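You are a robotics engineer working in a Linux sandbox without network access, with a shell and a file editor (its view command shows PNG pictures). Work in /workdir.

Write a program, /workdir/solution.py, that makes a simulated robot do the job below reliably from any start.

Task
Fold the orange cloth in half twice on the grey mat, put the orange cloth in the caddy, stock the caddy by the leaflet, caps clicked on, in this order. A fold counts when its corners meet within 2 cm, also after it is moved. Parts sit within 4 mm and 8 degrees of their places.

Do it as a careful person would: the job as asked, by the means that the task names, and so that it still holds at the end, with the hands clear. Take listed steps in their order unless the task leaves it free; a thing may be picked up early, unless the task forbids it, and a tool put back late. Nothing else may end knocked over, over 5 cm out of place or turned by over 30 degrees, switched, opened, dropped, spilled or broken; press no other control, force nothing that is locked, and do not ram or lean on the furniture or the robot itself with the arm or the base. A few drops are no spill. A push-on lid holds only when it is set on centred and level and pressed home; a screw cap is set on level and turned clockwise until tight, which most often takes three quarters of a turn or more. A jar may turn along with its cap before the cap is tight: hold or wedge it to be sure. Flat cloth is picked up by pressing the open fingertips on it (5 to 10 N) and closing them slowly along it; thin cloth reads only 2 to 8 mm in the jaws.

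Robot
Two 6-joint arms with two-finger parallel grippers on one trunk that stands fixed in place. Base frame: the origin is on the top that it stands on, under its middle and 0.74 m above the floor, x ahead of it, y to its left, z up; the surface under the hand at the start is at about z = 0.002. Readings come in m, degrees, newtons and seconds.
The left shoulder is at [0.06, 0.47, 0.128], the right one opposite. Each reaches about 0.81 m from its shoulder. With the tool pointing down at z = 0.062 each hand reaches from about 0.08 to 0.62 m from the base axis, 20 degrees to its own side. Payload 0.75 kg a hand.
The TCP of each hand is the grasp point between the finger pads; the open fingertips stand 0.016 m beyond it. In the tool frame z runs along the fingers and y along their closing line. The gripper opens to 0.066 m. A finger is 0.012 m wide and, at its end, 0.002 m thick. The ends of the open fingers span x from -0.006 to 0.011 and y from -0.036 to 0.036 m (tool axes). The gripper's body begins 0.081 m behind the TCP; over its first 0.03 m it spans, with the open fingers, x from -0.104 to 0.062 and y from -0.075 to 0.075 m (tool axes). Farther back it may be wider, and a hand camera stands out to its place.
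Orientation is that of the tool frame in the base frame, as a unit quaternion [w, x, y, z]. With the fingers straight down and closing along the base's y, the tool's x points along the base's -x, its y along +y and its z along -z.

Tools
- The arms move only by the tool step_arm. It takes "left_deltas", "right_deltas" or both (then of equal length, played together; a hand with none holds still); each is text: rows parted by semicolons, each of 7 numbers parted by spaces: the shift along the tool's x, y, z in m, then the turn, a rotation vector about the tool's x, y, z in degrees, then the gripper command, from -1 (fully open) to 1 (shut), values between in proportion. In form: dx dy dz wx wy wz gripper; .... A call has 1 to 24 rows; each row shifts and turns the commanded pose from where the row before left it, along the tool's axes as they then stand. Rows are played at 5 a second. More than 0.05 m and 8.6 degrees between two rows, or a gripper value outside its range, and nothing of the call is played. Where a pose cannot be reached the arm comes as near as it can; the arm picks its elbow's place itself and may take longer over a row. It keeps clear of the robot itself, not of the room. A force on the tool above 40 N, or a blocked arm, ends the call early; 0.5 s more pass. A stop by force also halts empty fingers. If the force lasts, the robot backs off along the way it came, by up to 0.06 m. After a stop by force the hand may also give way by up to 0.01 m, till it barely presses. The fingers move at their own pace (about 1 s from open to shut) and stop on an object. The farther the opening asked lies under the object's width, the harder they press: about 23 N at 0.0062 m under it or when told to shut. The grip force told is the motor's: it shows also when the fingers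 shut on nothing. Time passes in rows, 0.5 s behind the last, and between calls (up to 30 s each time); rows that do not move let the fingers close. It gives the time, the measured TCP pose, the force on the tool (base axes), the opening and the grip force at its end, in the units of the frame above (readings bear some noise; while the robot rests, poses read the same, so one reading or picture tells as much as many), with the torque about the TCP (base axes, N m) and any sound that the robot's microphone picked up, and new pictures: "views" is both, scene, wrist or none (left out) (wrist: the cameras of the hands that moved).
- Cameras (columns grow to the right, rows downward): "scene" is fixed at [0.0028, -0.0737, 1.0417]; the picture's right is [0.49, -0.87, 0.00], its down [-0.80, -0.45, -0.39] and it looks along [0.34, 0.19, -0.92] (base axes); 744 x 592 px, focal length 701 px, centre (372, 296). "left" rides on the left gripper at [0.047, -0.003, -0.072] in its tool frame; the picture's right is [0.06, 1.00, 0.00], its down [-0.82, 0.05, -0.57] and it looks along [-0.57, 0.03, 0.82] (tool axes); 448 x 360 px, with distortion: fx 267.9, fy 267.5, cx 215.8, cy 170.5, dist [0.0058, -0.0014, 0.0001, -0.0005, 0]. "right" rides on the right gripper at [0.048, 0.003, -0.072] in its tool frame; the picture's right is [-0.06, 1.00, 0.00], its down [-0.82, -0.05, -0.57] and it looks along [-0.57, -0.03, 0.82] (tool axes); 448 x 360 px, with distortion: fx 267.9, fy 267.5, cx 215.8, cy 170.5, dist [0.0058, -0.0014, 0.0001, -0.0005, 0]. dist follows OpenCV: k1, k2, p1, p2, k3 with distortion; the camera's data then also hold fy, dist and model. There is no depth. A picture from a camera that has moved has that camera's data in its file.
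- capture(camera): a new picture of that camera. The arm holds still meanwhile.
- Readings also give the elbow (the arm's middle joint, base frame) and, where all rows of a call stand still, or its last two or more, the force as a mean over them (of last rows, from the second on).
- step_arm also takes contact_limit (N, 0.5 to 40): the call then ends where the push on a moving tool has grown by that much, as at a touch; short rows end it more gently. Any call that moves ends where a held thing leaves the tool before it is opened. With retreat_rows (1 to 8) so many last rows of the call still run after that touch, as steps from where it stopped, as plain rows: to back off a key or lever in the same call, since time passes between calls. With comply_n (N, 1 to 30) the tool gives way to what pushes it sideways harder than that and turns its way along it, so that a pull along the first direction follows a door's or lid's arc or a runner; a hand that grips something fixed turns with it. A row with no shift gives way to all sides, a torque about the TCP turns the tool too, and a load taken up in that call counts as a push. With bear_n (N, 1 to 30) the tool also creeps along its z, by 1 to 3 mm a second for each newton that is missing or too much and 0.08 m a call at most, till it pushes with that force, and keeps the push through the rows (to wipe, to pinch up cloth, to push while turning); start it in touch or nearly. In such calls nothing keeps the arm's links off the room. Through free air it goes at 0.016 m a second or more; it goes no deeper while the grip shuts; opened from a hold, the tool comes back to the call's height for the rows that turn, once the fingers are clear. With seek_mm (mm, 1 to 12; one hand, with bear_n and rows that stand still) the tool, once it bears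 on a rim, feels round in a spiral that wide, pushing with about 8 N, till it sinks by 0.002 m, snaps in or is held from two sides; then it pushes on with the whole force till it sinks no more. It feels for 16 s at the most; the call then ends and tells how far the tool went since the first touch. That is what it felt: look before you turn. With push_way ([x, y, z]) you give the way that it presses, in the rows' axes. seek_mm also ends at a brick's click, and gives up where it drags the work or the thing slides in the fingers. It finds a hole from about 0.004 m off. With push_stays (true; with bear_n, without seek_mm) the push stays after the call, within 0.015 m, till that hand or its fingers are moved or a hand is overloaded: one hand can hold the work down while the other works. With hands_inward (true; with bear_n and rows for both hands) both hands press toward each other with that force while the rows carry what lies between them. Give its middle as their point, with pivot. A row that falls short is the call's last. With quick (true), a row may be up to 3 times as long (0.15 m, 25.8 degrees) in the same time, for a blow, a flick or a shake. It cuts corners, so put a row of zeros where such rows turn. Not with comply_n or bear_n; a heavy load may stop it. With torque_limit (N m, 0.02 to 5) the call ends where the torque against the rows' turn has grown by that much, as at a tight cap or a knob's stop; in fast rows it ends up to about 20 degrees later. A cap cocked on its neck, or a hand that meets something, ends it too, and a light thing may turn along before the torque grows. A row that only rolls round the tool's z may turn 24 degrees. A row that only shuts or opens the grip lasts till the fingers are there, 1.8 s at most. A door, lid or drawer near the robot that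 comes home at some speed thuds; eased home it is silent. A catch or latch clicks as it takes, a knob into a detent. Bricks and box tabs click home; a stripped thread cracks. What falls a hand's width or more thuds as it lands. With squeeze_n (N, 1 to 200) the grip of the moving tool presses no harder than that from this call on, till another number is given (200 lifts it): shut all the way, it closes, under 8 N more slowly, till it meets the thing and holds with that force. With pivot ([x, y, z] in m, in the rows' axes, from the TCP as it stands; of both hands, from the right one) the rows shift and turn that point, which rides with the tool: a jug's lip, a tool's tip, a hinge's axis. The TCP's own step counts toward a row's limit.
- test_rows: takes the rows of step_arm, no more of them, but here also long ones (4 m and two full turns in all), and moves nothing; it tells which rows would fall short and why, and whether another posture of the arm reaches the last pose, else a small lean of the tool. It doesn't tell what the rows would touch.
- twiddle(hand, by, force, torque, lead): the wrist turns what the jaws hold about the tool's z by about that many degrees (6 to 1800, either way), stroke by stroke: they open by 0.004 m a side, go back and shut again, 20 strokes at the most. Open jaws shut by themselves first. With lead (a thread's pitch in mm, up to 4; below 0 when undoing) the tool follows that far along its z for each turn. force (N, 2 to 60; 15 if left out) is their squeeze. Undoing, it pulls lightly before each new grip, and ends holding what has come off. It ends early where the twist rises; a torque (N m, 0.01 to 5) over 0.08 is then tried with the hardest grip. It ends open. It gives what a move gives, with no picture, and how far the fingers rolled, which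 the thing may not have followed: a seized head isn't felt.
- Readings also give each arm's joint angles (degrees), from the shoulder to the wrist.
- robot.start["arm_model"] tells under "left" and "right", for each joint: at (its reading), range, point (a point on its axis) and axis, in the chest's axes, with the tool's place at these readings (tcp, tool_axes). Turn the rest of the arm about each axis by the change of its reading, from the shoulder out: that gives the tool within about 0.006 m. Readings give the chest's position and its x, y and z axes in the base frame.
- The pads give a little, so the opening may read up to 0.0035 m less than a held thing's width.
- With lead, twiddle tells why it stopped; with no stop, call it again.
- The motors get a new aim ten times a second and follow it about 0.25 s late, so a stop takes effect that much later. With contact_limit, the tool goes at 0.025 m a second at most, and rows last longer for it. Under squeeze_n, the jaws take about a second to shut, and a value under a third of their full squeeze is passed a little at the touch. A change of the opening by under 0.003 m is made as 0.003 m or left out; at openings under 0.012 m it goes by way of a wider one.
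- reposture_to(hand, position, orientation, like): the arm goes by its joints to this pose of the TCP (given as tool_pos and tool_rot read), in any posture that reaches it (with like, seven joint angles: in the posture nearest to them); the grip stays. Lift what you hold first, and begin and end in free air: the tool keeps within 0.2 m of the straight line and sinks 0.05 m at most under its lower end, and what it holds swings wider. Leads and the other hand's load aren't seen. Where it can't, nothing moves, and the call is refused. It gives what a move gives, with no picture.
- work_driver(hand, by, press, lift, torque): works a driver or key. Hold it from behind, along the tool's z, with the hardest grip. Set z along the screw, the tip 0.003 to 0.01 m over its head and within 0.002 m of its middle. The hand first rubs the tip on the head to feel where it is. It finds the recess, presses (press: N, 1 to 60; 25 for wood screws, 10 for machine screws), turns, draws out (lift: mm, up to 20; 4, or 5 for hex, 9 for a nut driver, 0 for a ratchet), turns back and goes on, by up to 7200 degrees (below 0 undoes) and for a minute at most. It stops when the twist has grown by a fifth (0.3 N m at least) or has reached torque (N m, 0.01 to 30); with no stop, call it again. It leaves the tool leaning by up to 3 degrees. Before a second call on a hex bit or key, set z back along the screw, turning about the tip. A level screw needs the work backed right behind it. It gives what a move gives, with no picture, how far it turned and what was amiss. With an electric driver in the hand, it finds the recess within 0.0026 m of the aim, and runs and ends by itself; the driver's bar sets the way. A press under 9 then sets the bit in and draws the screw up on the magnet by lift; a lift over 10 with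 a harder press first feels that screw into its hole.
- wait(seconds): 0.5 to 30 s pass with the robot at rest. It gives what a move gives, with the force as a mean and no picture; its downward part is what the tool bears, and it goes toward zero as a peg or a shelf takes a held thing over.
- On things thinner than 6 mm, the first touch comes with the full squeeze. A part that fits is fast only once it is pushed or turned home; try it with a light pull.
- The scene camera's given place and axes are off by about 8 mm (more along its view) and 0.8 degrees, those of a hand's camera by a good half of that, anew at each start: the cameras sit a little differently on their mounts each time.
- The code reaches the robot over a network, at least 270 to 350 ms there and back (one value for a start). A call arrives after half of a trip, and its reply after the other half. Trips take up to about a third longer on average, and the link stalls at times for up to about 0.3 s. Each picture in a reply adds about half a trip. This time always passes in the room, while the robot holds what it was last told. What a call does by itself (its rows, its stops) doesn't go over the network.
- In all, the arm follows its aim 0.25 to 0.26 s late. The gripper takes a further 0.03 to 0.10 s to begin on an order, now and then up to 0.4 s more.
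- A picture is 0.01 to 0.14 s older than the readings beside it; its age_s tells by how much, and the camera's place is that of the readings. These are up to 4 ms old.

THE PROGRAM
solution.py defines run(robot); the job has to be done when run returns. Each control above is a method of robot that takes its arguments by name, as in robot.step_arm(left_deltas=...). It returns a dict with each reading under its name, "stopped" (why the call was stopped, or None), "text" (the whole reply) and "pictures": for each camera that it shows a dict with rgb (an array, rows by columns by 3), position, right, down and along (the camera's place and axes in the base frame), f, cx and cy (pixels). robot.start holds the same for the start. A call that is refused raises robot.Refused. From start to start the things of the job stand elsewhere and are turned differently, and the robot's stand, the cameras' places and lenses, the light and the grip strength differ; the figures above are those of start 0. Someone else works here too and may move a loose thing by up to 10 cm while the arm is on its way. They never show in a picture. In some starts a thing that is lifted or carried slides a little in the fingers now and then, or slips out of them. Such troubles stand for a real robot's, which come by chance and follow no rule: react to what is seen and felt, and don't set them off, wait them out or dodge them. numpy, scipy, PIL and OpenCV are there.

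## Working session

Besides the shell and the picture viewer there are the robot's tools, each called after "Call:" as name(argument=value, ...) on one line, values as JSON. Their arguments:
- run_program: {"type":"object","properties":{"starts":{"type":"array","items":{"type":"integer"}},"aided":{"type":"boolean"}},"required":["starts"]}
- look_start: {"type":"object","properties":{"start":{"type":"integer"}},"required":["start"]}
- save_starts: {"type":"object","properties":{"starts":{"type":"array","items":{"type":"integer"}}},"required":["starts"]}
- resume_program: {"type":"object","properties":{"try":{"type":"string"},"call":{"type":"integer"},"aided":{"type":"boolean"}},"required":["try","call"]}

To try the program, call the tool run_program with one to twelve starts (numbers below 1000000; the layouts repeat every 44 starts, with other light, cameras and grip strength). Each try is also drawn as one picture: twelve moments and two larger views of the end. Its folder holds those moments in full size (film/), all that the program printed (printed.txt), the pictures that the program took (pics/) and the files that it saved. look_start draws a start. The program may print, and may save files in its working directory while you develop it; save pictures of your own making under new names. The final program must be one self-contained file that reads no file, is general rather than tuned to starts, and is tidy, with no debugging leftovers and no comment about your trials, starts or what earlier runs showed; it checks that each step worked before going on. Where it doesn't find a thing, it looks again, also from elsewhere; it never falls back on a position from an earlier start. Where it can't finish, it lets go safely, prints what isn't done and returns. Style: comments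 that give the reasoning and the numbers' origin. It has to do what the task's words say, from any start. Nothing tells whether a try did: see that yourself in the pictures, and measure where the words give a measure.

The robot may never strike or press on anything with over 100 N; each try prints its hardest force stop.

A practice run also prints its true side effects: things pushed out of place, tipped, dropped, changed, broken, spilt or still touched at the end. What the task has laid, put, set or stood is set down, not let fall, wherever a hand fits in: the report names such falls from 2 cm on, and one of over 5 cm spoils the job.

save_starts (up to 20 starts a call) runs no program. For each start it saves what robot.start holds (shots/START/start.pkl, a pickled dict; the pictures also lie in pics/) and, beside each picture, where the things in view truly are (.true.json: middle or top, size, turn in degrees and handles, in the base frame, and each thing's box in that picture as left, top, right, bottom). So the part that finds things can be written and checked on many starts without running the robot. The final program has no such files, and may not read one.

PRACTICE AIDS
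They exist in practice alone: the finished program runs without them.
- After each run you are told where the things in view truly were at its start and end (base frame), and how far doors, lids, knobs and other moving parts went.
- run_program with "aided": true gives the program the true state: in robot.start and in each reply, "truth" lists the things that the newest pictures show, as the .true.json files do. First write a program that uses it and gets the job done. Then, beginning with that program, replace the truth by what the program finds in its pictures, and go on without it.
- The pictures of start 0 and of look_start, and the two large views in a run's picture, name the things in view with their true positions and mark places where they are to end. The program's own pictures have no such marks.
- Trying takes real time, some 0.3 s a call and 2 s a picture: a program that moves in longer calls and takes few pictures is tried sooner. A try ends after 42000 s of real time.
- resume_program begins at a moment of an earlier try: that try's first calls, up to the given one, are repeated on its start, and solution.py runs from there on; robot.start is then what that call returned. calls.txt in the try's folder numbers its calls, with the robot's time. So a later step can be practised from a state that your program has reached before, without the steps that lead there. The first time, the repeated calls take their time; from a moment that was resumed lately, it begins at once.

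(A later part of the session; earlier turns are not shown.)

```bash
cd /workdir; cat src/d_room.py src/g_cloth.py
```

```text
# ---------------------------------------------------------------------------------------------
# Keeping clear of things
# ---------------------------------------------------------------------------------------------


def box_points(low, high, spacing=0.014):
    ticks = [np.linspace(a, b, 2 + int((b - a) / spacing)) for a, b in zip(low, high)]
    grid = np.stack(np.meshgrid(*ticks), -1).reshape(-1, 3)
    return grid[((grid == low) | (grid == high)).any(1)]


def box_distance(points, low, high):
    beyond = np.maximum(low - points, points - high)
    return norm(np.maximum(beyond, 0)) + np.minimum(beyond.max(-1), 0)


def post_distance(points, foot, radius, height):
    """Distance from an upright cylinder."""
    out, up = norm(points[..., :2] - foot[:2]) - radius, points[..., 2] - foot[2] - height
    return np.hypot(np.maximum(out, 0), np.maximum(up, 0)) + np.minimum(np.maximum(out, up), 0)


# Pictures show the gripper's body as a cross within its stated box: the fingers' rail, a housing
# on a stalk, the camera opposite it, and the wrist behind them (tool frame).
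HAND_BOXES = np.array([[[-0.035, -0.075, -0.125], [0.035, 0.075, -0.081]],
                       [[-0.106, -0.027, -0.145], [-0.035, 0.027, -0.081]],
                       [[0.035, -0.013, -0.1], [0.064, 0.013, -0.065]],
                       [[-0.038, -0.038, -0.24], [0.038, 0.038, -0.125]]])
BODY_POINTS = np.vstack([box_points(*box) for box in HAND_BOXES])
FOREARM_RADIUS = 0.045
BENCH_END = 0.72    # to the left of the mat's middle, in pictures


def finger_points(opening):
    """Points round both fingers, which widen from their ends as finger_lines() tells."""
    back = np.linspace(0, 0.09, 16)[:, None, None]
    across, out = np.linspace(0, 1, 5)[:, None], np.linspace(0, 1, 3)
    x = (0.0074 + 0.18 * back) * across + np.maximum(-0.0028 - 0.363 * back, -0.033) * (1 - across)
    y = opening / 2 + np.minimum(0.002 + 0.511 * back, 0.042) * out
    finger = np.stack(np.broadcast_arrays(x, y, TIP[2] - back), -1).reshape(-1, 3)
    return np.vstack([finger, finger * [1, -1, 1]])


def forearm_points(side, pose):
    elbow, wrist = forward(side, inverse(side, *pose))[2][2:4]
    return np.linspace(elbow, wrist, 9)


def hands_gap(poses):
    """The room between the two hands and their forearms."""
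    gaps = []
    for side, other in itertools.permutations(poses):
        (p, R), (q, S) = poses[side], poses[other]
        for points, radius in ((p + BODY_POINTS[::2] @ R.T, 0), (forearm_points(side, (p, R)), FOREARM_RADIUS)):
            gaps += [box_distance((points - q) @ S, *box).min() - radius for box in HAND_BOXES]
    left, right = (forearm_points(side, poses[side]) for side in SHOULDER)
    return min(*gaps, norm(left[:, None] - right).min() - 2 * FOREARM_RADIUS)


class Room:
    """What stands on the table."""

    def __init__(self, world):
        self.world = world
        self.feet, self.stocked = {}, {}    # of the parts: on the table, and in the caddy's frame
        self.misses = []                    # (part, place) of grasps that came to nothing

    def parts(self):
        return {**self.feet, **{name: self.world.point("caddy", own) for name, own in self.stocked.items()}}

    def trust(self, name, place):
        """What a likeness here is worth: shade can pass for a dark cap, so each miss halves it."""
        return 0.5 ** sum(other == name and norm((place - at)[:2]) < 0.015 for other, at in self.misses)

    def on_table(self, p):
        """Whether a part can stand here: on the bench, beside the caddy, short of the leaflet, within reach."""
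        mat = self.world.pose("mat")[0]
        return (box_distance(self.world.own("caddy", p), BLOCK[0], TRAY[1]) > 0.003
                and -0.08 < p[0] < mat[0] + 0.21 and p[1] < mat[1] + BENCH_END
                and 0.09 < norm((p - SHOULDER["left"])[:2]) < 0.68 and norm(p[:2]) > 0.055)

    def distance(self, points, skip=()):
        # The leaflet leans back by 36 degrees from about the mat's far edge, on the caddy's side.
        mat = self.world.pose("mat")[0]
        leaflet = np.maximum((mat[0] + 0.168 - points[:, 0]) * 0.81 + points[:, 2] * 0.59,
                             mat[1] + 0.21 - points[:, 1])
        # Past the bench's end lies another workplace, with things up to 0.15 high.
        neighbour = np.maximum(mat[1] + BENCH_END + 0.04 - points[:, 1], points[:, 2] - 0.155)
        found = [leaflet, neighbour, mat[0] + 0.36 - points[:, 0], post_distance(points, np.zeros(3), 0.045, 1)]
        found += [post_distance(points, shoulder, 0.075, 0.06) for shoulder in SHOULDER.values()]
        own = self.world.own("caddy", points)
        inside_tray = (TRAY_HALF - np.abs(own - TRAY_MIDDLE)[:, :2]).min(1)
        found += [box_distance(own, *BLOCK), np.maximum(box_distance(own, *TRAY), inside_tray)]
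        for name, foot in self.parts().items():
            if name not in skip:
                found += [post_distance(points, foot, *post) for post in PARTS[name].posts]
        return np.min(found, 0)

    def clearance(self, pose, opening, skip=()):
        """The least room round the hand. The table counts only for what is not a finger."""
        p, R = pose
        body, fingers = p + BODY_POINTS @ R.T, p + finger_points(opening) @ R.T
        return min(body[:, 2].min(), self.distance(np.vstack([body, fingers]), skip).min())


def tip_pose(tip, angles):
    """The TCP pose that has the fingertips' end at this place; angles as tool_rot() takes them."""
    R = tool_rot(*angles)
    return tip - R @ TIP, R


def strain(side, pose):
    """A cost, in the measure of degrees of tilt, that grows as the elbow straightens."""
    return 3 * max(0, 62 - inverse(side, *pose)[2]) if reachable(side, *pose) else np.inf


def wrist_roll(side, place):
    return inverse(side, *tip_pose(*place))[5]


def stances(room, side, choices, opening, rises=(0,), skip=(), most=30):
    """The usable ones among (cost, fingertip place, angles), best first, also when so much higher."""
    rated = [(cost + np.hypot(*angles[1:]) + max(strain(side, tip_pose(tip + UP * h, angles)) for h in rises),
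              tip, angles) for cost, tip, angles in choices]
    usable = []
    for cost, tip, angles in sorted(rated, key=lambda choice: choice[0]):
        if cost == np.inf or len(usable) == most:
            break
        clear = min(room.clearance(tip_pose(tip + UP * h, angles), opening, skip) for h in rises)
        if clear > 0.008:
            usable.append((cost + 3000 * max(0, 0.022 - clear), tip, angles))
    return sorted(usable, key=lambda choice: choice[0])


def good_stances(room, choices, opening, rises=(0,)):
    """For one hand or two that leave each other room: {side: (fingertip place, angles)}, best first.

    There is one for each way round that the wrists can be rolled.
    """
    each = [[(cost, place, wrist_roll(side, place) > 0)
             for cost, *place in stances(room, side, options, opening, rises, most=60)]
            for side, options in choices.items()]
    given = set()
    for together in sorted(itertools.product(*each), key=lambda pair: sum(choice[0] for choice in pair)):
        _, places, rolls = zip(*together)
        poses = {side: tip_pose(*place) for side, place in zip(choices, places)}
        if rolls not in given and (len(poses) == 1 or hands_gap(poses) > 0.02):
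            given.add(rolls)
            yield dict(zip(choices, places))


def best_stance(room, choices, opening, rises=(0,)):
    return next(good_stances(room, choices, opening, rises), None)


def drawn_in(side, pose, elbow):
    """The pose, or one nearer to the shoulder that leaves the elbow bent to this angle."""
    p, R = pose
    while inverse(side, p, R)[2] < elbow:
        p = p + 0.003 * unit(at_height(SHOULDER[side] - p, 0))
    return p, R


def aloft(side, pose):
    """The pose lifted to the safe height. That must neither overstretch the arm nor roll the wrist past its end."""
    p, R = drawn_in(side, (at_height(pose[0], max(pose[0][2], SAFE_Z)), pose[1]), 42)
    before, after = inverse(side, *pose)[5], inverse(side, p, R)[5]
    roll = before + wrap(after - before)
    return p, R @ rot_z(np.clip(roll, -168, 168) - roll)


def travel(arms, goals, look=False):
    """Up to the safe height, across and down. A hand that would be in the way is parked first."""
    def routes(ends):
        return {side: [aloft(side, arms.pose(side)), aloft(side, end), end] for side, end in ends.items()}

    def roomy(ends):
        ways = {side: [arms.pose(side)] * 9 for side in SHOULDER}
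        ways.update({side: between(side, *route[:2], np.linspace(0.2, 1, 8)) + route[2:]
                     for side, route in routes(ends).items()})
        return all(hands_gap(dict(zip(ways, poses))) > 0.015 for poses in zip(*ways.values()))

    # Rows may bend a straight elbow (11 degrees) backward, where it jams. So it goes by its joints to
    # a pose that is too near to be reached that way.
    for side, elbow in itertools.product(SHOULDER, (70, 90)):
        if arms.reply[side + "_joint angles"][3] < 15:
            arms.reposture(side, drawn_in(side, aloft(side, arms.pose(side)), elbow))
    if not roomy(goals):
        arms.move_all(routes(PARKED))
    return arms.move_all(routes(goals), look=look)
# ---------------------------------------------------------------------------------------------
# Handling the cloth
# ---------------------------------------------------------------------------------------------

PINCH = 0.032       # a narrower pinch raises too low a pleat to hold
NIP = 0.026         # wide enough to straddle a crease
WIDE_NIP = 0.05     # and the corner of a packet
FOLD_WAY = 84       # about the heading that the first crease faces; both hands then reach both of its ends
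# Shut fingers read less than 0.0005 when empty, 0.0012 on one layer and 0.002 or more on two.
ONE_LAYER, TWO_LAYERS = 0.001, 0.0018
LEANS = range(-30, 46, 5)
BANKS = (0, -15, 15, -30, 30, -45, 45)


def raised(stance, z):
    """Poses with the lowest corner of the fingertips, which are 0.01 wide, at this height."""
    return {side: tip_pose(at_height(tip, z + 0.005 * abs(np.sin(np.radians(angles[1])))), angles)
            for side, (tip, angles) in stance.items()}


def one_step(poses):
    return {side: [pose] for side, pose in poses.items()}


def shifted(arms, side, shift):
    p, R = arms.pose(side)
    return p + shift, R


def rise(arms, sides, height=0.05):
    return arms.move_all({side: [shifted(arms, side, UP * 0.02), shifted(arms, side, UP * height)]
                          for side in sides}, step=0.012)


def downward(arms, side, force=5):
    """The options with which a call presses straight down; 5 N take hold of cloth."""
    return {"bear_n": force, "push_way": (-arms.pose(side)[1][2]).round(4).tolist()}


def lower(arms, stance, top):
    """Bring the fingertips to just over the cloth; the arms are too stiff to go further unfelt."""
    arms.move_all(one_step(raised(stance, top + 0.012)), step=0.01, rest=1)
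    arms.settle(raised(stance, top + 0.008), 0.0015)
    arms.move_all(one_step(raised(stance, top + 0.004)), rest=1)


def come_down(arms, sheet, stance, opening, top=CLOTH_Z, at_hems=False):
    """Lower the hands after a close look. Gives the stance as that mends it, or None if they are not over the cloth.

    Only hands at a flat hem are mended: the camera looks aslant, and so misplaces what is raised.
    """
    arms.jaws.update(dict.fromkeys(stance, opening))
    travel(arms, raised(stance, top + 0.05), look=True)
    mended = {}
    for side, (tip, angles) in stance.items():
        view = arms.view(side)
        shift = sheet.shift_in(view, tip) if at_hems else 0
        if shift is None or norm((arms.tip(side) - tip)[:2]) > 0.03 or not sheet.still_in(view, tip):
            dbg("## GONE")  #DBG
            return None
        mended[side] = tip + shift, angles
    lower(arms, mended, top)
    return mended


def rub(arms, side, place, opening, force, shift=None):
    """Press the fingertips on the cloth, draw them along if there is a shift, and lift them off."""
    arms.jaws[side] = opening
    arms.move(side, raised({side: place}, 0.045)[side])
    lower(arms, {side: place}, 0.008)
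    arms.play({side: [(arms.joints(side), opening)] * 7}, **downward(arms, side, force))
    if shift is not None:
        track = arms.track({side: [shifted(arms, side, shift)]}, 0.003)[side]
        arms.play({side: track + track[-1:] * 2}, **downward(arms, side, force))
    rise(arms, [side])


def holds_cloth(arms, side):
    return arms.opening(side) > ONE_LAYER


def pinch(arms, side, place, inward, top, least):
    """Press and shut the lowered fingers. If they read less than least, the edge has slid out and they try further in."""
    (tip, angles), opening = place, arms.jaws[side]
    for attempt in range(3):
        if attempt:
            arms.jaws[side] = opening
            rise(arms, [side], 0.025)
            lower(arms, {side: (tip + toward(inward) * 0.003 * attempt, angles)}, top)
        arms.play({side: [(arms.joints(side), opening)] * 5}, squeeze_n=200, **downward(arms, side))
        # Under a limit to their squeeze the jaws shut within the one row.
        arms.play({side: [(arms.joints(side), 0)]}, squeeze_n=20, **downward(arms, side))
        dbg("pinch", side, arms.opening(side))  #DBG
        if arms.opening(side) > least:
            break


def shut_shifting(arms, side, shift, **options):
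    """Shut the jaws while the hand shifts. It starts a row ahead, as the arm follows later than the jaws."""
    rows = int((arms.jaws[side] + 0.002) / 0.0072) + 1
    track = arms.track({side: [shifted(arms, side, shift)]}, norm(shift) / rows)[side]
    openings = np.linspace(arms.jaws[side], 0.013, len(track))
    arms.play({side: [(joints, opening) for (joints, _), opening in zip(track, openings)]}, squeeze_n=200, **options)
    arms.play({side: [(arms.joints(side), 0)]}, squeeze_n=20, **options)


def nip(arms, side, inward, force=3):
    """Take a crease that the lowered fingers straddle. Says whether they hold it.

    The hand goes inward as the jaws close, so the finger on the cloth stays put and drags no layer
    over another.
    """
    arms.play({side: [(arms.joints(side), arms.jaws[side])] * 5}, squeeze_n=200, **downward(arms, side, force))
    shut_shifting(arms, side, inward * (arms.jaws[side] / 2 + 0.001), **downward(arms, side, force))
    return holds_cloth(arms, side)


def lift(arms, stance):
    """Lift the pinched cloth a little. Says whether all hands hold it; if not, all let go."""
    if all(holds_cloth(arms, side) for side in stance):
        arms.move_all(one_step(raised(stance, 0.04)), step=0.008, tied=True)
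        if all(holds_cloth(arms, side) for side in stance):
            return True
    dbg("## MISS", [arms.opening(side) for side in stance])  #DBG
    arms.move_all(one_step(raised(stance, 0.014)), step=0.008, tied=True)
    let_go(arms, stance)
    return False


def take(arms, sheet, stance, opening, top=CLOTH_Z, at_hems=False):
    """Come down, pinch and lift. Says whether all hands hold the cloth."""
    stance = come_down(arms, sheet, stance, opening, top, at_hems)
    if not stance:
        return False
    for side, place in stance.items():
        # For a fold it takes a whole pleat; on half of one the cloth hangs askew.
        pinch(arms, side, place, heading(sheet.middle - place[0]), top, TWO_LAYERS if at_hems else ONE_LAYER)
    return lift(arms, stance)


def let_go(arms, sides, opening=0.026):
    arms.set_jaws(dict.fromkeys(sides, opening), rows=2)
    rise(arms, sides)


def swung(before, after):
    """Routes from stance to stance. Two hands go round their middle, which keeps the cloth taut."""
    steps = np.linspace(0, 1, 7)
    routes = {side: between(side, tip_pose(*before[side]), tip_pose(*after[side]), steps) for side in after}
    if len(routes) == 2:
        tips = [np.array([p + R @ TIP for p, R in routes[side]]) for side in SHOULDER]
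        lines = tips[0] - tips[1]
        slack = (np.linspace(norm(lines[0]), norm(lines[-1]), len(steps)) - norm(lines))[:, None] * unit(lines)
        for side, sign in zip(SHOULDER, (1, -1)):
            routes[side] = [(p + sign * gap / 2, R) for (p, R), gap in zip(routes[side], slack)]
    return {side: route[1:] for side, route in routes.items()}


def lay(arms, plan, opening=0.026):
    """Follow a plan of plan_laying() and let go. If one hand loses the cloth, the other lays it down."""
    paces = [(0.015, 2), (0.015, 4)] + [(0.012, 0)] * (len(plan) - 4) + [(0.006, 1)]   # the rests calm its swing
    for k, (step, rest) in enumerate(paces, 1):
        routes = swung(plan[1], plan[2]) if k == 2 else {side: [tip_pose(*place)] for side, place in plan[k].items()}
        if not (arms.move_all(routes, step=step, rest=rest, tied=True)
                or arms.move_all({side: route[-1:] for side, route in routes.items()}, step=step, rest=rest, tied=True)):
            dbg("## STOP", arms.reply["stopped"])  #DBG
            break
        dbg_leg(arms, k)  #DBG
    dbg("laid with", [arms.opening(side) for side in plan[0]], [arms.reply[side + "_contact_force"] for side in plan[0]])  #DBG
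    let_go(arms, plan[0], opening)


def corner_choices(corner, along, across):
    """Pinches at a corner with the pleat along one edge, so that it sends no wave into the cloth."""
    tip = corner + toward(along) * 0.009 + toward(across) * (PINCH / 2 + 0.004)
    return [(2 * abs(off), tip, (along + flip + off, lean, 0))
            for flip in (0, 180) for off in range(-48, 49, 8) for lean in LEANS]


def edge_choices(edge, inward):
    """Pinches whose pleat runs inward from an edge."""
    return [(3 * abs(off), edge + toward(inward) * 0.01, (inward + flip + off, lean, 0))
            for flip in (0, 180) for off in (0, -6, 6, -12, 12) for lean in LEANS]


def carried(room, before, tips, yaws):
    """The next stance: at these places, at about these yaws and tilted as need be.

    No wrist may pass the end of its range: it would roll back the long way and wring the cloth.
    """
    choices = {}
    for side, (_, (yaw, *tilt)) in before.items():
        roll = wrist_roll(side, before[side]) - (yaws[side] - yaw)
        places = [(2 * abs(off) + np.hypot(lean - tilt[0], bank - tilt[1]), tips[side], (yaws[side] + off, lean, bank))
                  for off in (0, -12, 12, -24, 24) for lean in LEANS for bank in {tilt[1], *BANKS}]
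        choices[side] = [choice for choice in places if abs(wrist_roll(side, choice[1:]) - roll) < 130]
    return best_stance(room, choices, 0)


def glide(length, drag):
    """Stops (way still to go, height) that brush a hanging cloth's hem on the mat and lay it down.

    The hands go further than they sink, by drag, which sweeps the hem back and pulls it straight.
    """
    return [(length + drag, length + 0.02), (length - 0.025, length - 0.03), (0.012, 0.03), (0, 0.014)]


def plan_laying(room, choices, opening, ends, turns, way, stops):
    """Stances that pinch the cloth, lift it straight up, turn it and go along way to the ends, or None."""
    for stance in good_stances(room, choices, opening, (0, 0.05)):
        yaws = {side: angles[0] for side, (_, angles) in stance.items()}
        legs = [({side: at_height(tip, stops[0][1]) for side, (tip, _) in stance.items()}, yaws)]
        legs += [({side: at_height(end - toward(way) * back, z) for side, end in ends.items()},
                  {side: yaws[side] + turns[side] for side in stance}) for back, z in stops]
        plan = [stance]
        for tips, turned in legs:
            plan.append(plan[-1] and carried(room, plan[-1], tips, turned))
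        dbg_plan(plan)  #DBG
        if plan[-1]:
            return plan
    return None
```

```bash
cd /workdir; cat src/g_fold.py src/i_run.py
```

```text
# ---------------------------------------------------------------------------------------------
# Spreading and folding
# ---------------------------------------------------------------------------------------------

def spread(arms, room, sheet, handled):
    """Hang the cloth by two neighbouring corners and lay it out, so that it trails as it lay.

    Gives the way that it was laid, 1 for ahead and -1 for back, or 0 if no such corners are in reach.
    handled: where the last tries pinched it or left its held corners; others are tried first.
    """
    options = []
    for doubt, ends in sheet.hems():
        for (left, right), way in zip(itertools.permutations(ends), (-1, 1)):
            turn = abs(wrap(heading(left[0] - right[0]) - 90))
            again = [sum(norm(corner - p) < 0.03 for p in handled) for corner, _, _ in ends]
            if turn < 100:
                options.append((doubt + turn / 10 + 30 * sum(again) + 150 * min(again), way, {"left": left, "right": right}))
    for doubt, way, corners in sorted((option for option in options if option[0] < 330), key=lambda option: option[0])[:6]:
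        # The hem is held a little taut, and laid 0.02 beyond its place, which the tug takes back.
        ends = {side: work_place(room.world) + [way * (SIDE / 2 + 0.02), sign * (SIDE / 2 - 0.007), 0]
                for side, sign in zip(SHOULDER, (1, -1))}
        choices = {side: corner_choices(at_height(p, CLOTH_Z), along, across) for side, (p, along, across) in corners.items()}
        turns = {side: wrap(along - corners[side][1]) for side, along in zip(SHOULDER, (-90, 90))}
        plan = plan_laying(room, choices, PINCH, ends, turns, 90 - 90 * way, glide(SIDE - 0.03, 0.04))
        if plan:
            dbg_pair(doubt, corners, way)  #DBG
            if take(arms, sheet, plan[0], PINCH):
                lay(arms, plan, 0.034)
                handled[:] = ends.values()
            else:
                handled += [corner for corner, _, _ in corners.values()]
            return way
    return 0


def toss(arms, room, sheet, count):
    """Hang the cloth by one point and draw it out over the mat, which turns other corners up.

    Each time another point and another way are tried first.
    """
    place = work_place(room.world)
    points = [sheet.rim[k] + toward(inward) * 0.03 for _, k, inward in sheet.peaks()[:4]] + [sheet.middle]
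    for way, p, side in itertools.product(np.roll([-60, 70, -90, 40], -count), np.roll(points, -count, 0), ("right", "left")):
        choices = [(0, at_height(p, CLOTH_Z), (yaw, lean, 0)) for yaw in range(-180, 180, 20) for lean in LEANS]
        plan = plan_laying(room, {side: choices}, PINCH, {side: place + toward(way) * 0.13}, {side: 0}, way, glide(0.28, 0))
        if plan:
            dbg("## toss", side)  #DBG
            if take(arms, sheet, plan[0], PINCH):
                lay(arms, plan, 0.034)
            return
    raise Trouble("the cloth lies out of reach")


def tug(arms, room, sheet, way):
    """Draw the cloth by two corners ahead (way 1) or back (-1); that unrolls the hem which trails.

    Shut fingertips do it by friction, as a pinch would roll another hem. They also go apart till
    the hem between them is taut. Says whether the corners are in reach.
    """
    frame = sheet.taut().frame(0)
    outward = {"left": 90 - 45 * way, "right": 45 * way - 90}
    corners = {side: sheet.nearest(frame[k] + toward(outward[side]) * 0.02)
               for side, k in zip(SHOULDER, (0, 3) if way > 0 else (1, 2))}
    across = corners["left"] - corners["right"]
    # Friction bends the soft arms toward each other, by 0.016 on the way out and 0.002 on the way back.
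    apart = unit(across) * (np.clip(SIDE + 0.005 - norm(across), 0, 0.03) + (0.016 if way > 0 else 0.002)) / 2
    stance = best_stance(room, {side: [(0, at_height(p - toward(outward[side]) * 0.016, CLOTH_Z), (yaw, lean, 0))
                                       for yaw in range(0, 360, 20) for lean in LEANS]
                                for side, p in corners.items()}, 0, (0, 0.05))
    dbg_plan([stance])  #DBG
    if stance and come_down(arms, sheet, stance, 0):
        # The stroke takes them 0.02 past the work place, which keeps them short of the parts.
        ahead = work_place(room.world)[0] - np.mean([p[0] for p in corners.values()])
        stroke = np.clip(SIDE / 2 + 0.02 + way * ahead, 0.025, 0.065)
        tracks = arms.track({side: [shifted(arms, side, toward(0) * way * stroke + apart * sign)]
                             for side, sign in zip(SHOULDER, (1, -1))}, 0.008)
        arms.play({side: [(arms.joints(side), 0)] * 4 + track + track[-1:] for side, track in tracks.items()}, bear_n=4)
        rise(arms, stance)
    return bool(stance)


def untuck(arms, room, sheet):
    """Roll out a small corner that stays tucked under: it sticks to the mat when the cloth on it is rubbed inward.

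    Gives the way that it was rubbed, as spread() does, so that the next tug takes the wave out.
    """
    frame, gaps = sheet.taut().frame(0), sheet.taut().shape(0)[1]
    corner = frame[gaps.argmax()]
    inward = unit(frame.mean(0) - corner)
    tip = at_height(corner + inward * (gaps.max() + 0.007), CLOTH_Z)
    stance = best_stance(room, {"right": [(0, tip, (yaw, lean, 0)) for yaw in range(0, 360, 20) for lean in LEANS]}, 0, (0, 0.05))
    dbg("## untuck", round(gaps.max() * 1e3), bool(stance))  #DBG
    if stance and come_down(arms, sheet, stance, 0):
        for force in (5, 8):
            rub(arms, "right", stance["right"], 0, force, inward * 0.025)
    return np.sign(inward[0])


def strip_places(world):
    """Frames where the strip may be laid, the best first.

    Both hands have to reach its far end, so it lies as far left as it may: on the mat, and with
    room for a finger between the far end of its crease and the caddy.
    """
    mat = world.pose("mat")[0]
    edge = mat[1] + MAT_HALF[0] - 0.006
    for way, less in sorted(itertools.product((84, 78, 90, 72, 96), np.arange(0, 0.06, 0.008)),
                            key=lambda option: abs(option[0] - 83) + 400 * option[1]):
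        length, width = toward(way - 90) * SIDE, toward(way) * (SIDE / 2 + 0.005)
        frame = np.array([width, 0 * width, length, length + width])
        ahead = mat[0] - MAT_HALF[1] + 0.016 - frame[:, 0].min()
        left = min(edge - frame[:, 1].max(), min(0.015, caddy_side(world) - 0.056) - frame[3, 1])
        yield frame + [ahead, left - less, MAT_TOP]


def fold_first(arms, room, sheet):
    """Both ends of the crease to be are pinched, so that the cloth hangs doubled, and it is laid down so."""
    frame = sheet.taut().frame(0)
    # The near half comes to lie on top, and would come out 0.006 too long if pinched at the middle.
    points = {side: (frame[near] + frame[far]) / 2 + unit(frame[near] - frame[far]) * less
              for side, near, far, less in (("left", 1, 0, 0.0035), ("right", 2, 3, 0.002))}
    choices = {}
    for side, other in itertools.permutations(points):
        inward = heading(points[other] - points[side])
        edge = sheet.edge(points[side] + toward(inward) * 0.05, inward + 180)
        choices[side] = edge_choices(at_height(edge, CLOTH_Z), inward)
    line = choices["left"][0][1] - choices["right"][0][1]
    for strip in strip_places(room.world):
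        along, across = strip_axes(strip)
        if not all(plan_second(room, strip + [0.004, off, 0]) for off in (0.006, -0.006)):
            continue
        turn = wrap(heading(along) - heading(line))
        middle = (strip[0] + strip[3]) / 2 - across * 0.015     # the crease falls beyond the fingers
        ends = {side: middle + sign * along * norm(line) / 2 for side, sign in zip(SHOULDER, (1, -1))}
        plan = plan_laying(room, choices, PINCH, ends, dict.fromkeys(SHOULDER, turn), heading(across), glide(SIDE / 2, 0.05))
        if plan:
            dbg("## way", round(heading(across)), (strip[[0, 3], :2] * 1e3).round().astype(int).tolist())  #DBG
            if take(arms, sheet, plan[0], PINCH, at_hems=True):
                lay(arms, plan)
            return
    raise Trouble("there is no room to fold the cloth")


# The hands stop short of the near end by as much cloth as lies in and round their fingers.
SHORT = {"left": 0.048, "right": 0.034}
WALL_INSET = 0.009      # the wall's foot lies inside the diagonal by about the radius of its bend
CLAMP = 0.06            # jaws wide enough to come down on both sides of a wall that sags
CLAMP_Z = 0.016         # low enough to catch the lower layer, and clear of the two that stay on the mat


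def strip_axes(frame):
    """Along the strip toward the robot, and across it from the hems to the crease."""
    near_crease, near_hems, far_hems, far_crease = frame
    return unit(near_hems - far_hems + near_crease - far_crease), unit(near_crease - near_hems + far_crease - far_hems)


def inner_finger(place):
    """Where the left hand's nip holds the upper layer."""
    tip, (yaw, _, _) = place
    return tip + toward(yaw - 90) * NIP / 2


def plan_page(room, frame, nipped):
    """Routes on which the hands turn the strip's far half over like a page, or None.

    The right one banks, so that what it holds is nearly turned over, and the left one tilts away
    from it as the parts leave room. The stops follow an arc whose radius is half the strip's length.
    """
    def usable(side, pose):
        return reachable(side, *pose) and room.clearance(pose, 0.04) > 0.012

    def beside(other, back, z, ahead):
        tip = at_height(frame[0] - across * 0.012 - along * (back + (inner_finger(nipped) - frame[3]) @ along - 0.01), z)
        ahead += max(0, nipped[1][1] - 30)    # righted by more, the hand would curl the flap's end back
        tilts = sorted(itertools.product(range(0, 41, 8), range(2, 45, 8)), key=lambda t: t[0] + abs(t[1] - 35))
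        poses = (tip_pose(tip, (heading(-along), ahead - less, -tilt)) for less, tilt in tilts)
        return next((pose for pose in poses if usable("left", pose) and hands_gap({"left": pose, "right": other}) > 0.012), None)

    along, across = strip_axes(frame)
    for bank, lean in ((40, 0), (36, 5), (30, 10)):
        right = [tip_pose(at_height(frame[1] + across * 0.013 - along * back, z), (heading(across), lean + more, -bank * share))
                 for back, z, more, share in ((0.21, 0.06, 28, -0.25), (0.16, 0.088, 24, 0), (0.115, 0.085, 18, 0.35),
                                              (0.07, 0.055, 6, 0.85), (SHORT["right"] + 0.005, 0.03, 0, 1),
                                              (SHORT["right"], 0.016, 0, 1))]
        if all(usable("right", pose) for pose in right):
            left = [beside(other, *stop) for other, stop in zip(right, (
                (0.185, 0.074, 15), (0.15, 0.083, 8), (0.11, 0.08, 0), (0.07, 0.054, -4),
                (SHORT["left"] + 0.005, 0.031, -5), (SHORT["left"], 0.02, -5)))]
            if all(left):
                return {"left": left, "right": right}
    return None


def plan_second(room, frame):
    """The left hand's stance at the far end of the crease, and the routes of plan_page(); or None."""
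    along, across = strip_axes(frame)
    # The crease is a loop about 0.01 high, which the views from the hems' side show 0.004 too far out.
    choices = [(2 * off + 1000 * inset + 2 * abs(bank - 15), frame[3] + along * inset - across * 0.004, (heading(-along) - off, lean, -bank))
               for inset in (0.014, 0.022) for off in (0, 10, 20, 30) for lean in range(0, 46, 5) for bank in (0, 5, 10, 15)]
    stance = best_stance(room, {"left": choices}, NIP, (0, 0.05))
    clamp = tip_pose(frame[2] + unit(along + across) * 0.03, (heading(along + across), 35, 10))
    page = stance and reachable("right", *clamp, margin=0) and plan_page(room, frame, stance["left"])
    dbg_second(stance, page)  #DBG
    return page and (stance, page)


def wall_route(frame, stance, turned):
    """The left hand's arc about the diagonal from the far hems' corner, till the cloth stands upright."""
    along, across = strip_axes(frame)
    diagonal, outward = unit(along + across), unit(across - along)
    tip = inner_finger(stance) + along * 0.005
    foot = frame[2] + diagonal * ((tip - frame[2]) @ diagonal) - outward * WALL_INSET
    radius = (tip - foot) @ outward - 0.008     # the cloth bends round rather than sharply
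    route = [tip_pose(at_height(tip, 0.018), stance[1])]
    for angle, (_, R) in zip(np.radians(np.linspace(25, 89, 5)), between("left", route[0], turned, np.linspace(0.2, 1, 5))):
        route.append((foot + radius * (outward * np.cos(angle) + UP * np.sin(angle)) - R @ TIP, R))
    return route


def clamp_wall(arms, frame):
    """Lower the right hand's jaws round the wall near its foot, and shut them. Says whether they hold two layers.

    They bank, so that the outer finger gets under a lower layer that has hardly risen, and the
    inner one stays off what lies on the mat, which it would drag along.
    """
    along, across = strip_axes(frame)
    diagonal, foot = unit(along + across), frame[2] + unit(along - across) * WALL_INSET
    for inset in (0.03, 0.038):     # farther along the diagonal, the wall is higher
        outside, stance = ({"right": (foot + diagonal * way, (heading(diagonal), 35, 10))} for way in (0.006, inset))
        arms.jaws["right"] = CLAMP
        arms.move("right", drawn_in("right", raised(outside, 0.07)["right"], 28), rest=1)
        arms.move("right", raised(stance, CLAMP_Z + 0.014)["right"], step=0.01, rest=1)
        arms.settle(raised(stance, CLAMP_Z + 0.008), 0.002, 2)
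        arms.move("right", raised(stance, CLAMP_Z)["right"], rest=1)
        dbg_snap(arms, "down"); dbg_rel(arms, "down")  #DBG
        shut_shifting(arms, "right", unit(along - across) * 0.007)
        dbg("pinch", arms.opening("left"), arms.opening("right")); dbg_rel(arms, "shut")  #DBG
        if arms.opening("right") > TWO_LAYERS:
            return True
        arms.set_jaws({"right": CLAMP}, rows=2)
    rise(arms, ["right"], 0.15)
    return False


def fold_second(arms, room, sheet):
    """A pinch takes only the layer on top. So the left hand lifts the far end by the crease, till it
    stands like a wall along a diagonal; there the right hand can take both layers by their faces."""
    frame = sheet.frame(FOLD_WAY) + UP * MAT_TOP
    along, across = strip_axes(frame)
    dbg_rel(arms, "start", heading(across))  #DBG
    plan = plan_second(room, frame)
    if not plan:
        raise Trouble("the strip lies out of reach")
    stance, page = plan
    dbg_plan([stance])  #DBG
    arms.jaws["right"] = CLAMP
    travel(arms, {"right": aloft("right", tip_pose(frame[2], (heading(along + across), 35, 0)))})
    if not come_down(arms, sheet, stance, NIP, 0.007):
        return
    dbg_more(arms, "astride", "left")  #DBG
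    if not nip(arms, "left", toward(stance["left"][1][0] - 90)):
        return let_go(arms, stance)
    dbg_more(arms, "nipped", "left")  #DBG
    wall = wall_route(frame, stance["left"], page["left"][0])
    arms.move("left", wall[0], rest=1)
    arms.move("left", *wall[1:], step=0.01, rest=1)
    dbg_more(arms, "wall", "left")  #DBG
    if not (holds_cloth(arms, "left") and clamp_wall(arms, frame)):
        arms.move("left", *wall[-2::-1], step=0.01)
        return let_go(arms, stance)
    arms.move_all({side: route[:-1] for side, route in page.items()}, step=0.012, rest=1)
    arms.move_all({side: route[-1:] for side, route in page.items()}, step=0.006, rest=1)
    dbg_rel(arms, "low"); dbg_snap(arms, "low"); dbg("pinch", [arms.opening(s) for s in SHOULDER], arms.tip("right")[2].round(4))  #DBG

    dbg_more(arms, "low", "left")  #DBG
    # Half-open jaws would drag the flap along. They open wide, with the lower finger staying where it is.
    arms.set_jaws({"left": NIP, "right": 0.012})
    track = arms.track({"right": [shifted(arms, "right", unit(UP - along) * 0.013)]}, 0.0045)["right"]
    arms.play({"right": [(joints, opening) for (joints, _), opening in zip(track + track[-1:], np.linspace(0.012, 0.04, len(track) + 1))]})
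    dbg_more(arms, "o40", "left")  #DBG
    routes = {"left": [shifted(arms, "left", UP * z) for z in (0.02, 0.05, 0.12)],
              "right": [shifted(arms, "right", along * way + UP * z) for way, z in ((0.03, 0), (0.035, 0.03), (0.02, 0.06))]}
    if MORE[0]:  #DBG
        for k in range(2): arms.move_all({s: r[k:k + 1] for s, r in routes.items()}, step=0.01); dbg_more(arms, "up", "left")  #DBG
        routes = {s: r[2:] for s, r in routes.items()}  #DBG
    arms.move_all(routes, step=0.01)
    dbg_rel(arms, "laid")  #DBG
    square_up(arms, room, sheet.edge(frame[1] + across * 0.02 - along * 0.03, heading(along)) - across * 0.02, along, across)


def end_edges(view, corner, along, across):
    """How far the outline and the top layer lie back from the strip's near corner, beside the hems.

    Seen aslant from that end, a layer's edge is a step from the shade under it to its lit top. The
    top layer's is the farthest, and lies about 0.012 high; the outline lies 0.005 high.
    """
    inward, back = np.arange(-0.02, 0.04, 0.001), np.arange(-0.022, 0.045, 0.0005)
    pixels = view.pixels(at_height(corner, 0.012) + inward[:, None, None] * across - back[:, None] * along)
    cloth = ndimage.binary_fill_holes(sample(view.orange(), pixels, 0, False) > 0)
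    rows = np.argmax(cloth[:, back > 0.02].mean(1) > 0.9) + np.arange(5, 20)
    if rows[-1] >= len(inward):
        raise Trouble("the second fold has no corner")
    light, cloth, pixels = ndimage.gaussian_filter(sample(view.light, pixels), (1, 0.5))[rows], cloth[rows], pixels[rows]
    steps = (light[:, 3:] - light[:, :-3] > 0.18) & cloth[:, 3:]
    outline = np.median((corner - view.on_plane(pixels[np.arange(len(rows)), cloth.argmax(1)], 0.005)) @ along)
    return outline, max(outline, np.median(np.where(steps, back[:-3], -np.inf).max(1)))


def square_up(arms, room, corner, along, across):
    """Pat the flap's corner down, and draw the flap on till its two layers lie evenly about those under it.

    Letting go scatters it by 0.006, and cloth can only be pulled; that is why it was laid short.
    """
    travel(arms, {"left": PARKED["left"]})
    rub(arms, "right", (corner + unit(across - along) * 0.018, (heading(across - along), 0, 0)), 0.016, 5)
    dbg_rel(arms, "patted")  #DBG
    poses = (looking_at(corner + (across - along) * 0.009, heading(-along) + turn, 10, 0.045) for turn in (0, 15, 30, 45))
    pose = next((pose for pose in poses if reachable("right", *pose) and room.clearance(pose, FULL_OPENING) > 0.012), None)
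    if not pose:
        raise Trouble("the second fold cannot be seen")
    for strokes_left in range(4, -1, -1):
        arms.jaws["right"] = FULL_OPENING
        outline, top = end_edges(*arms.look({"right": pose}), corner, along, across)
        lack = (outline + top) / 2 - 0.003
        dbg("pinch edges %.1f %.1f" % (outline * 1e3, top * 1e3)); dbg_snap(arms, "edges")  #DBG
        if lack < 0.001 or not strokes_left:
            break
        # The soft arm's first 0.003 go into taking up the friction.
        place = corner + across * 0.026 - along * (top + 0.022), (heading(across) - 45, 0, 0)
        rub(arms, "right", place, 0, 2, along * (1.3 * lack + 0.003))
        dbg_rel(arms, "stroked")  #DBG
    if top - outline > 0.019:
        raise Trouble("the corners of the second fold do not meet")


FURROWS = 700       # a smooth packet shows up to 500 square mm of dark lines, a tangled one 800 and more


def flaws(sheet, way, length, width):
    """How far the sides are off a rectangle's, and how far its corners lie off the outline."""
    sides, gaps = sheet.shape(way)
    return sides - [length, width, length, width], gaps


def is_flat(sheet, slack=0.005, nick=0.0):
    # The bridged outline reads 0.005 large, and its corners lie up to 0.006 beyond the cloth's.
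    sides, gaps = flaws(sheet.taut(), 0, SIDE + 0.005, SIDE + 0.005)
    return sheet.area > 0.99 - 2 * slack and max(*np.abs(sides), *gaps - nick) < 0.009 + slack


def is_strip(sheet):
    sides, gaps = flaws(sheet, FOLD_WAY, SIDE / 2 + 0.003, SIDE)
    # A wave in the hidden layer draws its end in; smooth strips taper by 0.011 at most.
    return (0.48 < sheet.area < 0.57 and np.abs(sides - [0, 0.004, 0, 0.004]).max() < 0.018 and gaps.max() < 0.017
            and abs(sides[0] - sides[2]) < 0.015)


def is_packet(sheet):
    sides, gaps = flaws(sheet, FOLD_WAY, SIDE / 2, SIDE / 2)
    # A tangled flap draws the second crease in, and layers that lie askew leave a notch at the free corner.
    return (0.252 < sheet.area < 0.3 and np.abs(sides).max() < 0.022 and gaps.max() < 0.014 and gaps[1] < 0.011
            and sheet.furrows() < FURROWS)


def flatten(arms, room, count):
    """Spread and tug the cloth till it lies flat and square. Gives it as it then lies."""
    way, areas, handled, nicked = 0, [], [], itertools.cycle((False, True))
    for rounds in range(30):
        sheet = look_at_cloth(arms)
        dbg_look(arms, sheet, 0)  #DBG
        # Each spreading adds creases, so the demands ease as the rounds go by.
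        if is_flat(sheet, min(0.0004 * rounds, 0.005)):
            return sheet
        # Tugs go to and fro, the first against the way it was laid, as long as two of them gain anything.
        areas.append(sheet.area)
        if way and sheet.area > 0.86 and (len(areas) < 4 or len(areas) < 6 and areas[-1] > areas[-3] + 0.015):
            way = -way
            if tug(arms, room, sheet, way):
                continue
        # A cut corner mostly comes out with one more spreading.
        stubborn = is_flat(sheet, nick=0.008) and next(nicked)
        way, areas = untuck(arms, room, sheet) if stubborn else spread(arms, room, sheet, handled), []
        if not way:
            toss(arms, room, sheet, next(count))
    raise Trouble("the cloth could not be spread")


def is_stowed(sheet, world):
    """Whether it lies within the tray's walls, still smooth and about a quarter of the cloth in size."""
    beyond = np.abs(world.own("caddy", sheet.rim) - TRAY_MIDDLE)[:, :2] - TRAY_HALF
    dbg("beyond", beyond.max(0))  #DBG
    return beyond.max() < 0.02 and 0.19 < sheet.area < 0.31 and sheet.furrows() < FURROWS


DRAW_Z = 0.06       # the corner is drawn this high: over the tray's wall, with the rest still trailing


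def stow(arms, room, sheet):
    """Draw the packet over the tray's wall by the corner where both creases meet.

    Hung up it would curl into a cone, in which the layers part; trailing low they keep together.
    It meets the wall corner first, so that its sides ride up, and swings in line inside the tray.
    """
    _, free, _, closed = sheet.frame(FOLD_WAY)
    trail, tray = heading(closed - free), room.world.point("caddy", TRAY_MIDDLE)
    inward = 90 + wrap(heading(room.world.pose("caddy")[1][:, 0]), 90)
    # The inner finger stands on four layers. Banked, the outer one still reaches the mat and takes them all.
    choices = [(0, at_height(closed - toward(trail) * 0.018, MAT_TOP), (trail + 90 * flip, lean, 9 * flip))
               for flip in (1, -1) for lean in LEANS]
    stops = [at_height(closed - toward(trail) * 0.03, DRAW_Z)]
    # The path crosses the tray 8 degrees past its diagonal, as the packet lags, and ends in its far corner.
    stops += [at_height(tray + rot_z(inward - 37) @ [ahead, left, 0], z) for ahead, left, z in (
        (-0.13, 0, DRAW_Z), (-0.06, 0.003, DRAW_Z), (0, 0.006, 0.055), (0.045, 0.009, 0.04), (0.08, 0.011, 0.016))]
    for stance in good_stances(room, {"left": choices}, WIDE_NIP, (0, 0.05)):
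        plan, lag = [stance], trail
        for before, tip in zip([stops[0], *stops], stops):
            # The wrist follows the packet, which swings in like a trailer on a bar of 0.12.
            step = at_height(tip - before, 0)
            lag += wrap(heading(step) - lag) * (1 - np.exp(-norm(step) / 0.12))
            plan.append(plan[-1] and carried(room, plan[-1], {"left": tip}, {"left": stance["left"][1][0] + lag - trail}))
        dbg_plan(plan)  #DBG
        if plan[-1]:
            break
    else:
        raise Trouble("there is no way to draw the cloth into the caddy")
    travel(arms, {"right": PARKED["right"]})
    if come_down(arms, sheet, stance, WIDE_NIP, 0.009):
        if nip(arms, "left", -toward(trail), 5):
            dbg("pinch", arms.opening("left"))  #DBG
            for place in plan[1:]:
                arms.move("left", tip_pose(*place["left"]), step=0.01)
                dbg_trail(arms)  #DBG
        let_go(arms, stance)


def carry_out(arms, room, sheet, step, ready, done):
    """Take a step, again if it left the cloth as it was. Gives the cloth as it then lies."""
    for _ in range(3):
        step(arms, room, sheet)
        sheet = look_at_cloth(arms, step is stow)
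        dbg_look(arms, sheet, [fold_first, fold_second, stow].index(step) + 1)  #DBG
        if done(sheet):
            return sheet
        if not ready(sheet):
            break
    raise Trouble("the cloth does not lie as it should")


def fold_and_stow(arms, room):
    """Each step starts from what a look finds; after a poor one the cloth is spread out again."""
    count = itertools.count()
    for tries_left in range(4, -1, -1):
        sheet = flatten(arms, room, count)
        try:
            sheet = carry_out(arms, room, sheet, fold_first, is_flat, is_strip)
            sheet = carry_out(arms, room, sheet, fold_second, is_strip, is_packet)
            return carry_out(arms, room, sheet, stow, is_packet, lambda stowed: is_stowed(stowed, room.world))
        except Trouble as reason:
            dbg("## STOP", reason)  #DBG
            if not tries_left:
                raise
            toss(arms, room, look_at_cloth(arms), next(count))
# ---------------------------------------------------------------------------------------------
# The job
# ---------------------------------------------------------------------------------------------

def withdraw(arms):
    """Open both hands, which hold nothing aloft, and take them clear."""
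    arms.set_jaws({side: max(0.026, min(arms.opening(side) + 0.012, FULL_OPENING)) for side in SHOULDER}, rows=2)
    travel(arms, PARKED)


def run(robot):
    arms = Arms(robot, World())
    room, to_do = Room(arms.world), ["cloth", *(step[0] for step in LEAFLET)]
    try:
        views = survey(arms)
        dbg_save("survey", arms)  #DBG
        find_loose(arms, room, [view for view in views if view.side == HAND][:len(SURVEY)])
        fold_and_stow(arms, room)
        to_do.remove("cloth")
        look_round(arms, room)
        for name, *place in LEAFLET:
            stock(arms, room, name, place)
            to_do.remove(name)
    except Exception as reason:     # whatever it is, the hands still have to let go and get clear
        dbg(traceback.format_exc())  #DBG
        print(f"Not done: {', '.join(to_do)} ({reason}).")
    withdraw(arms)
```

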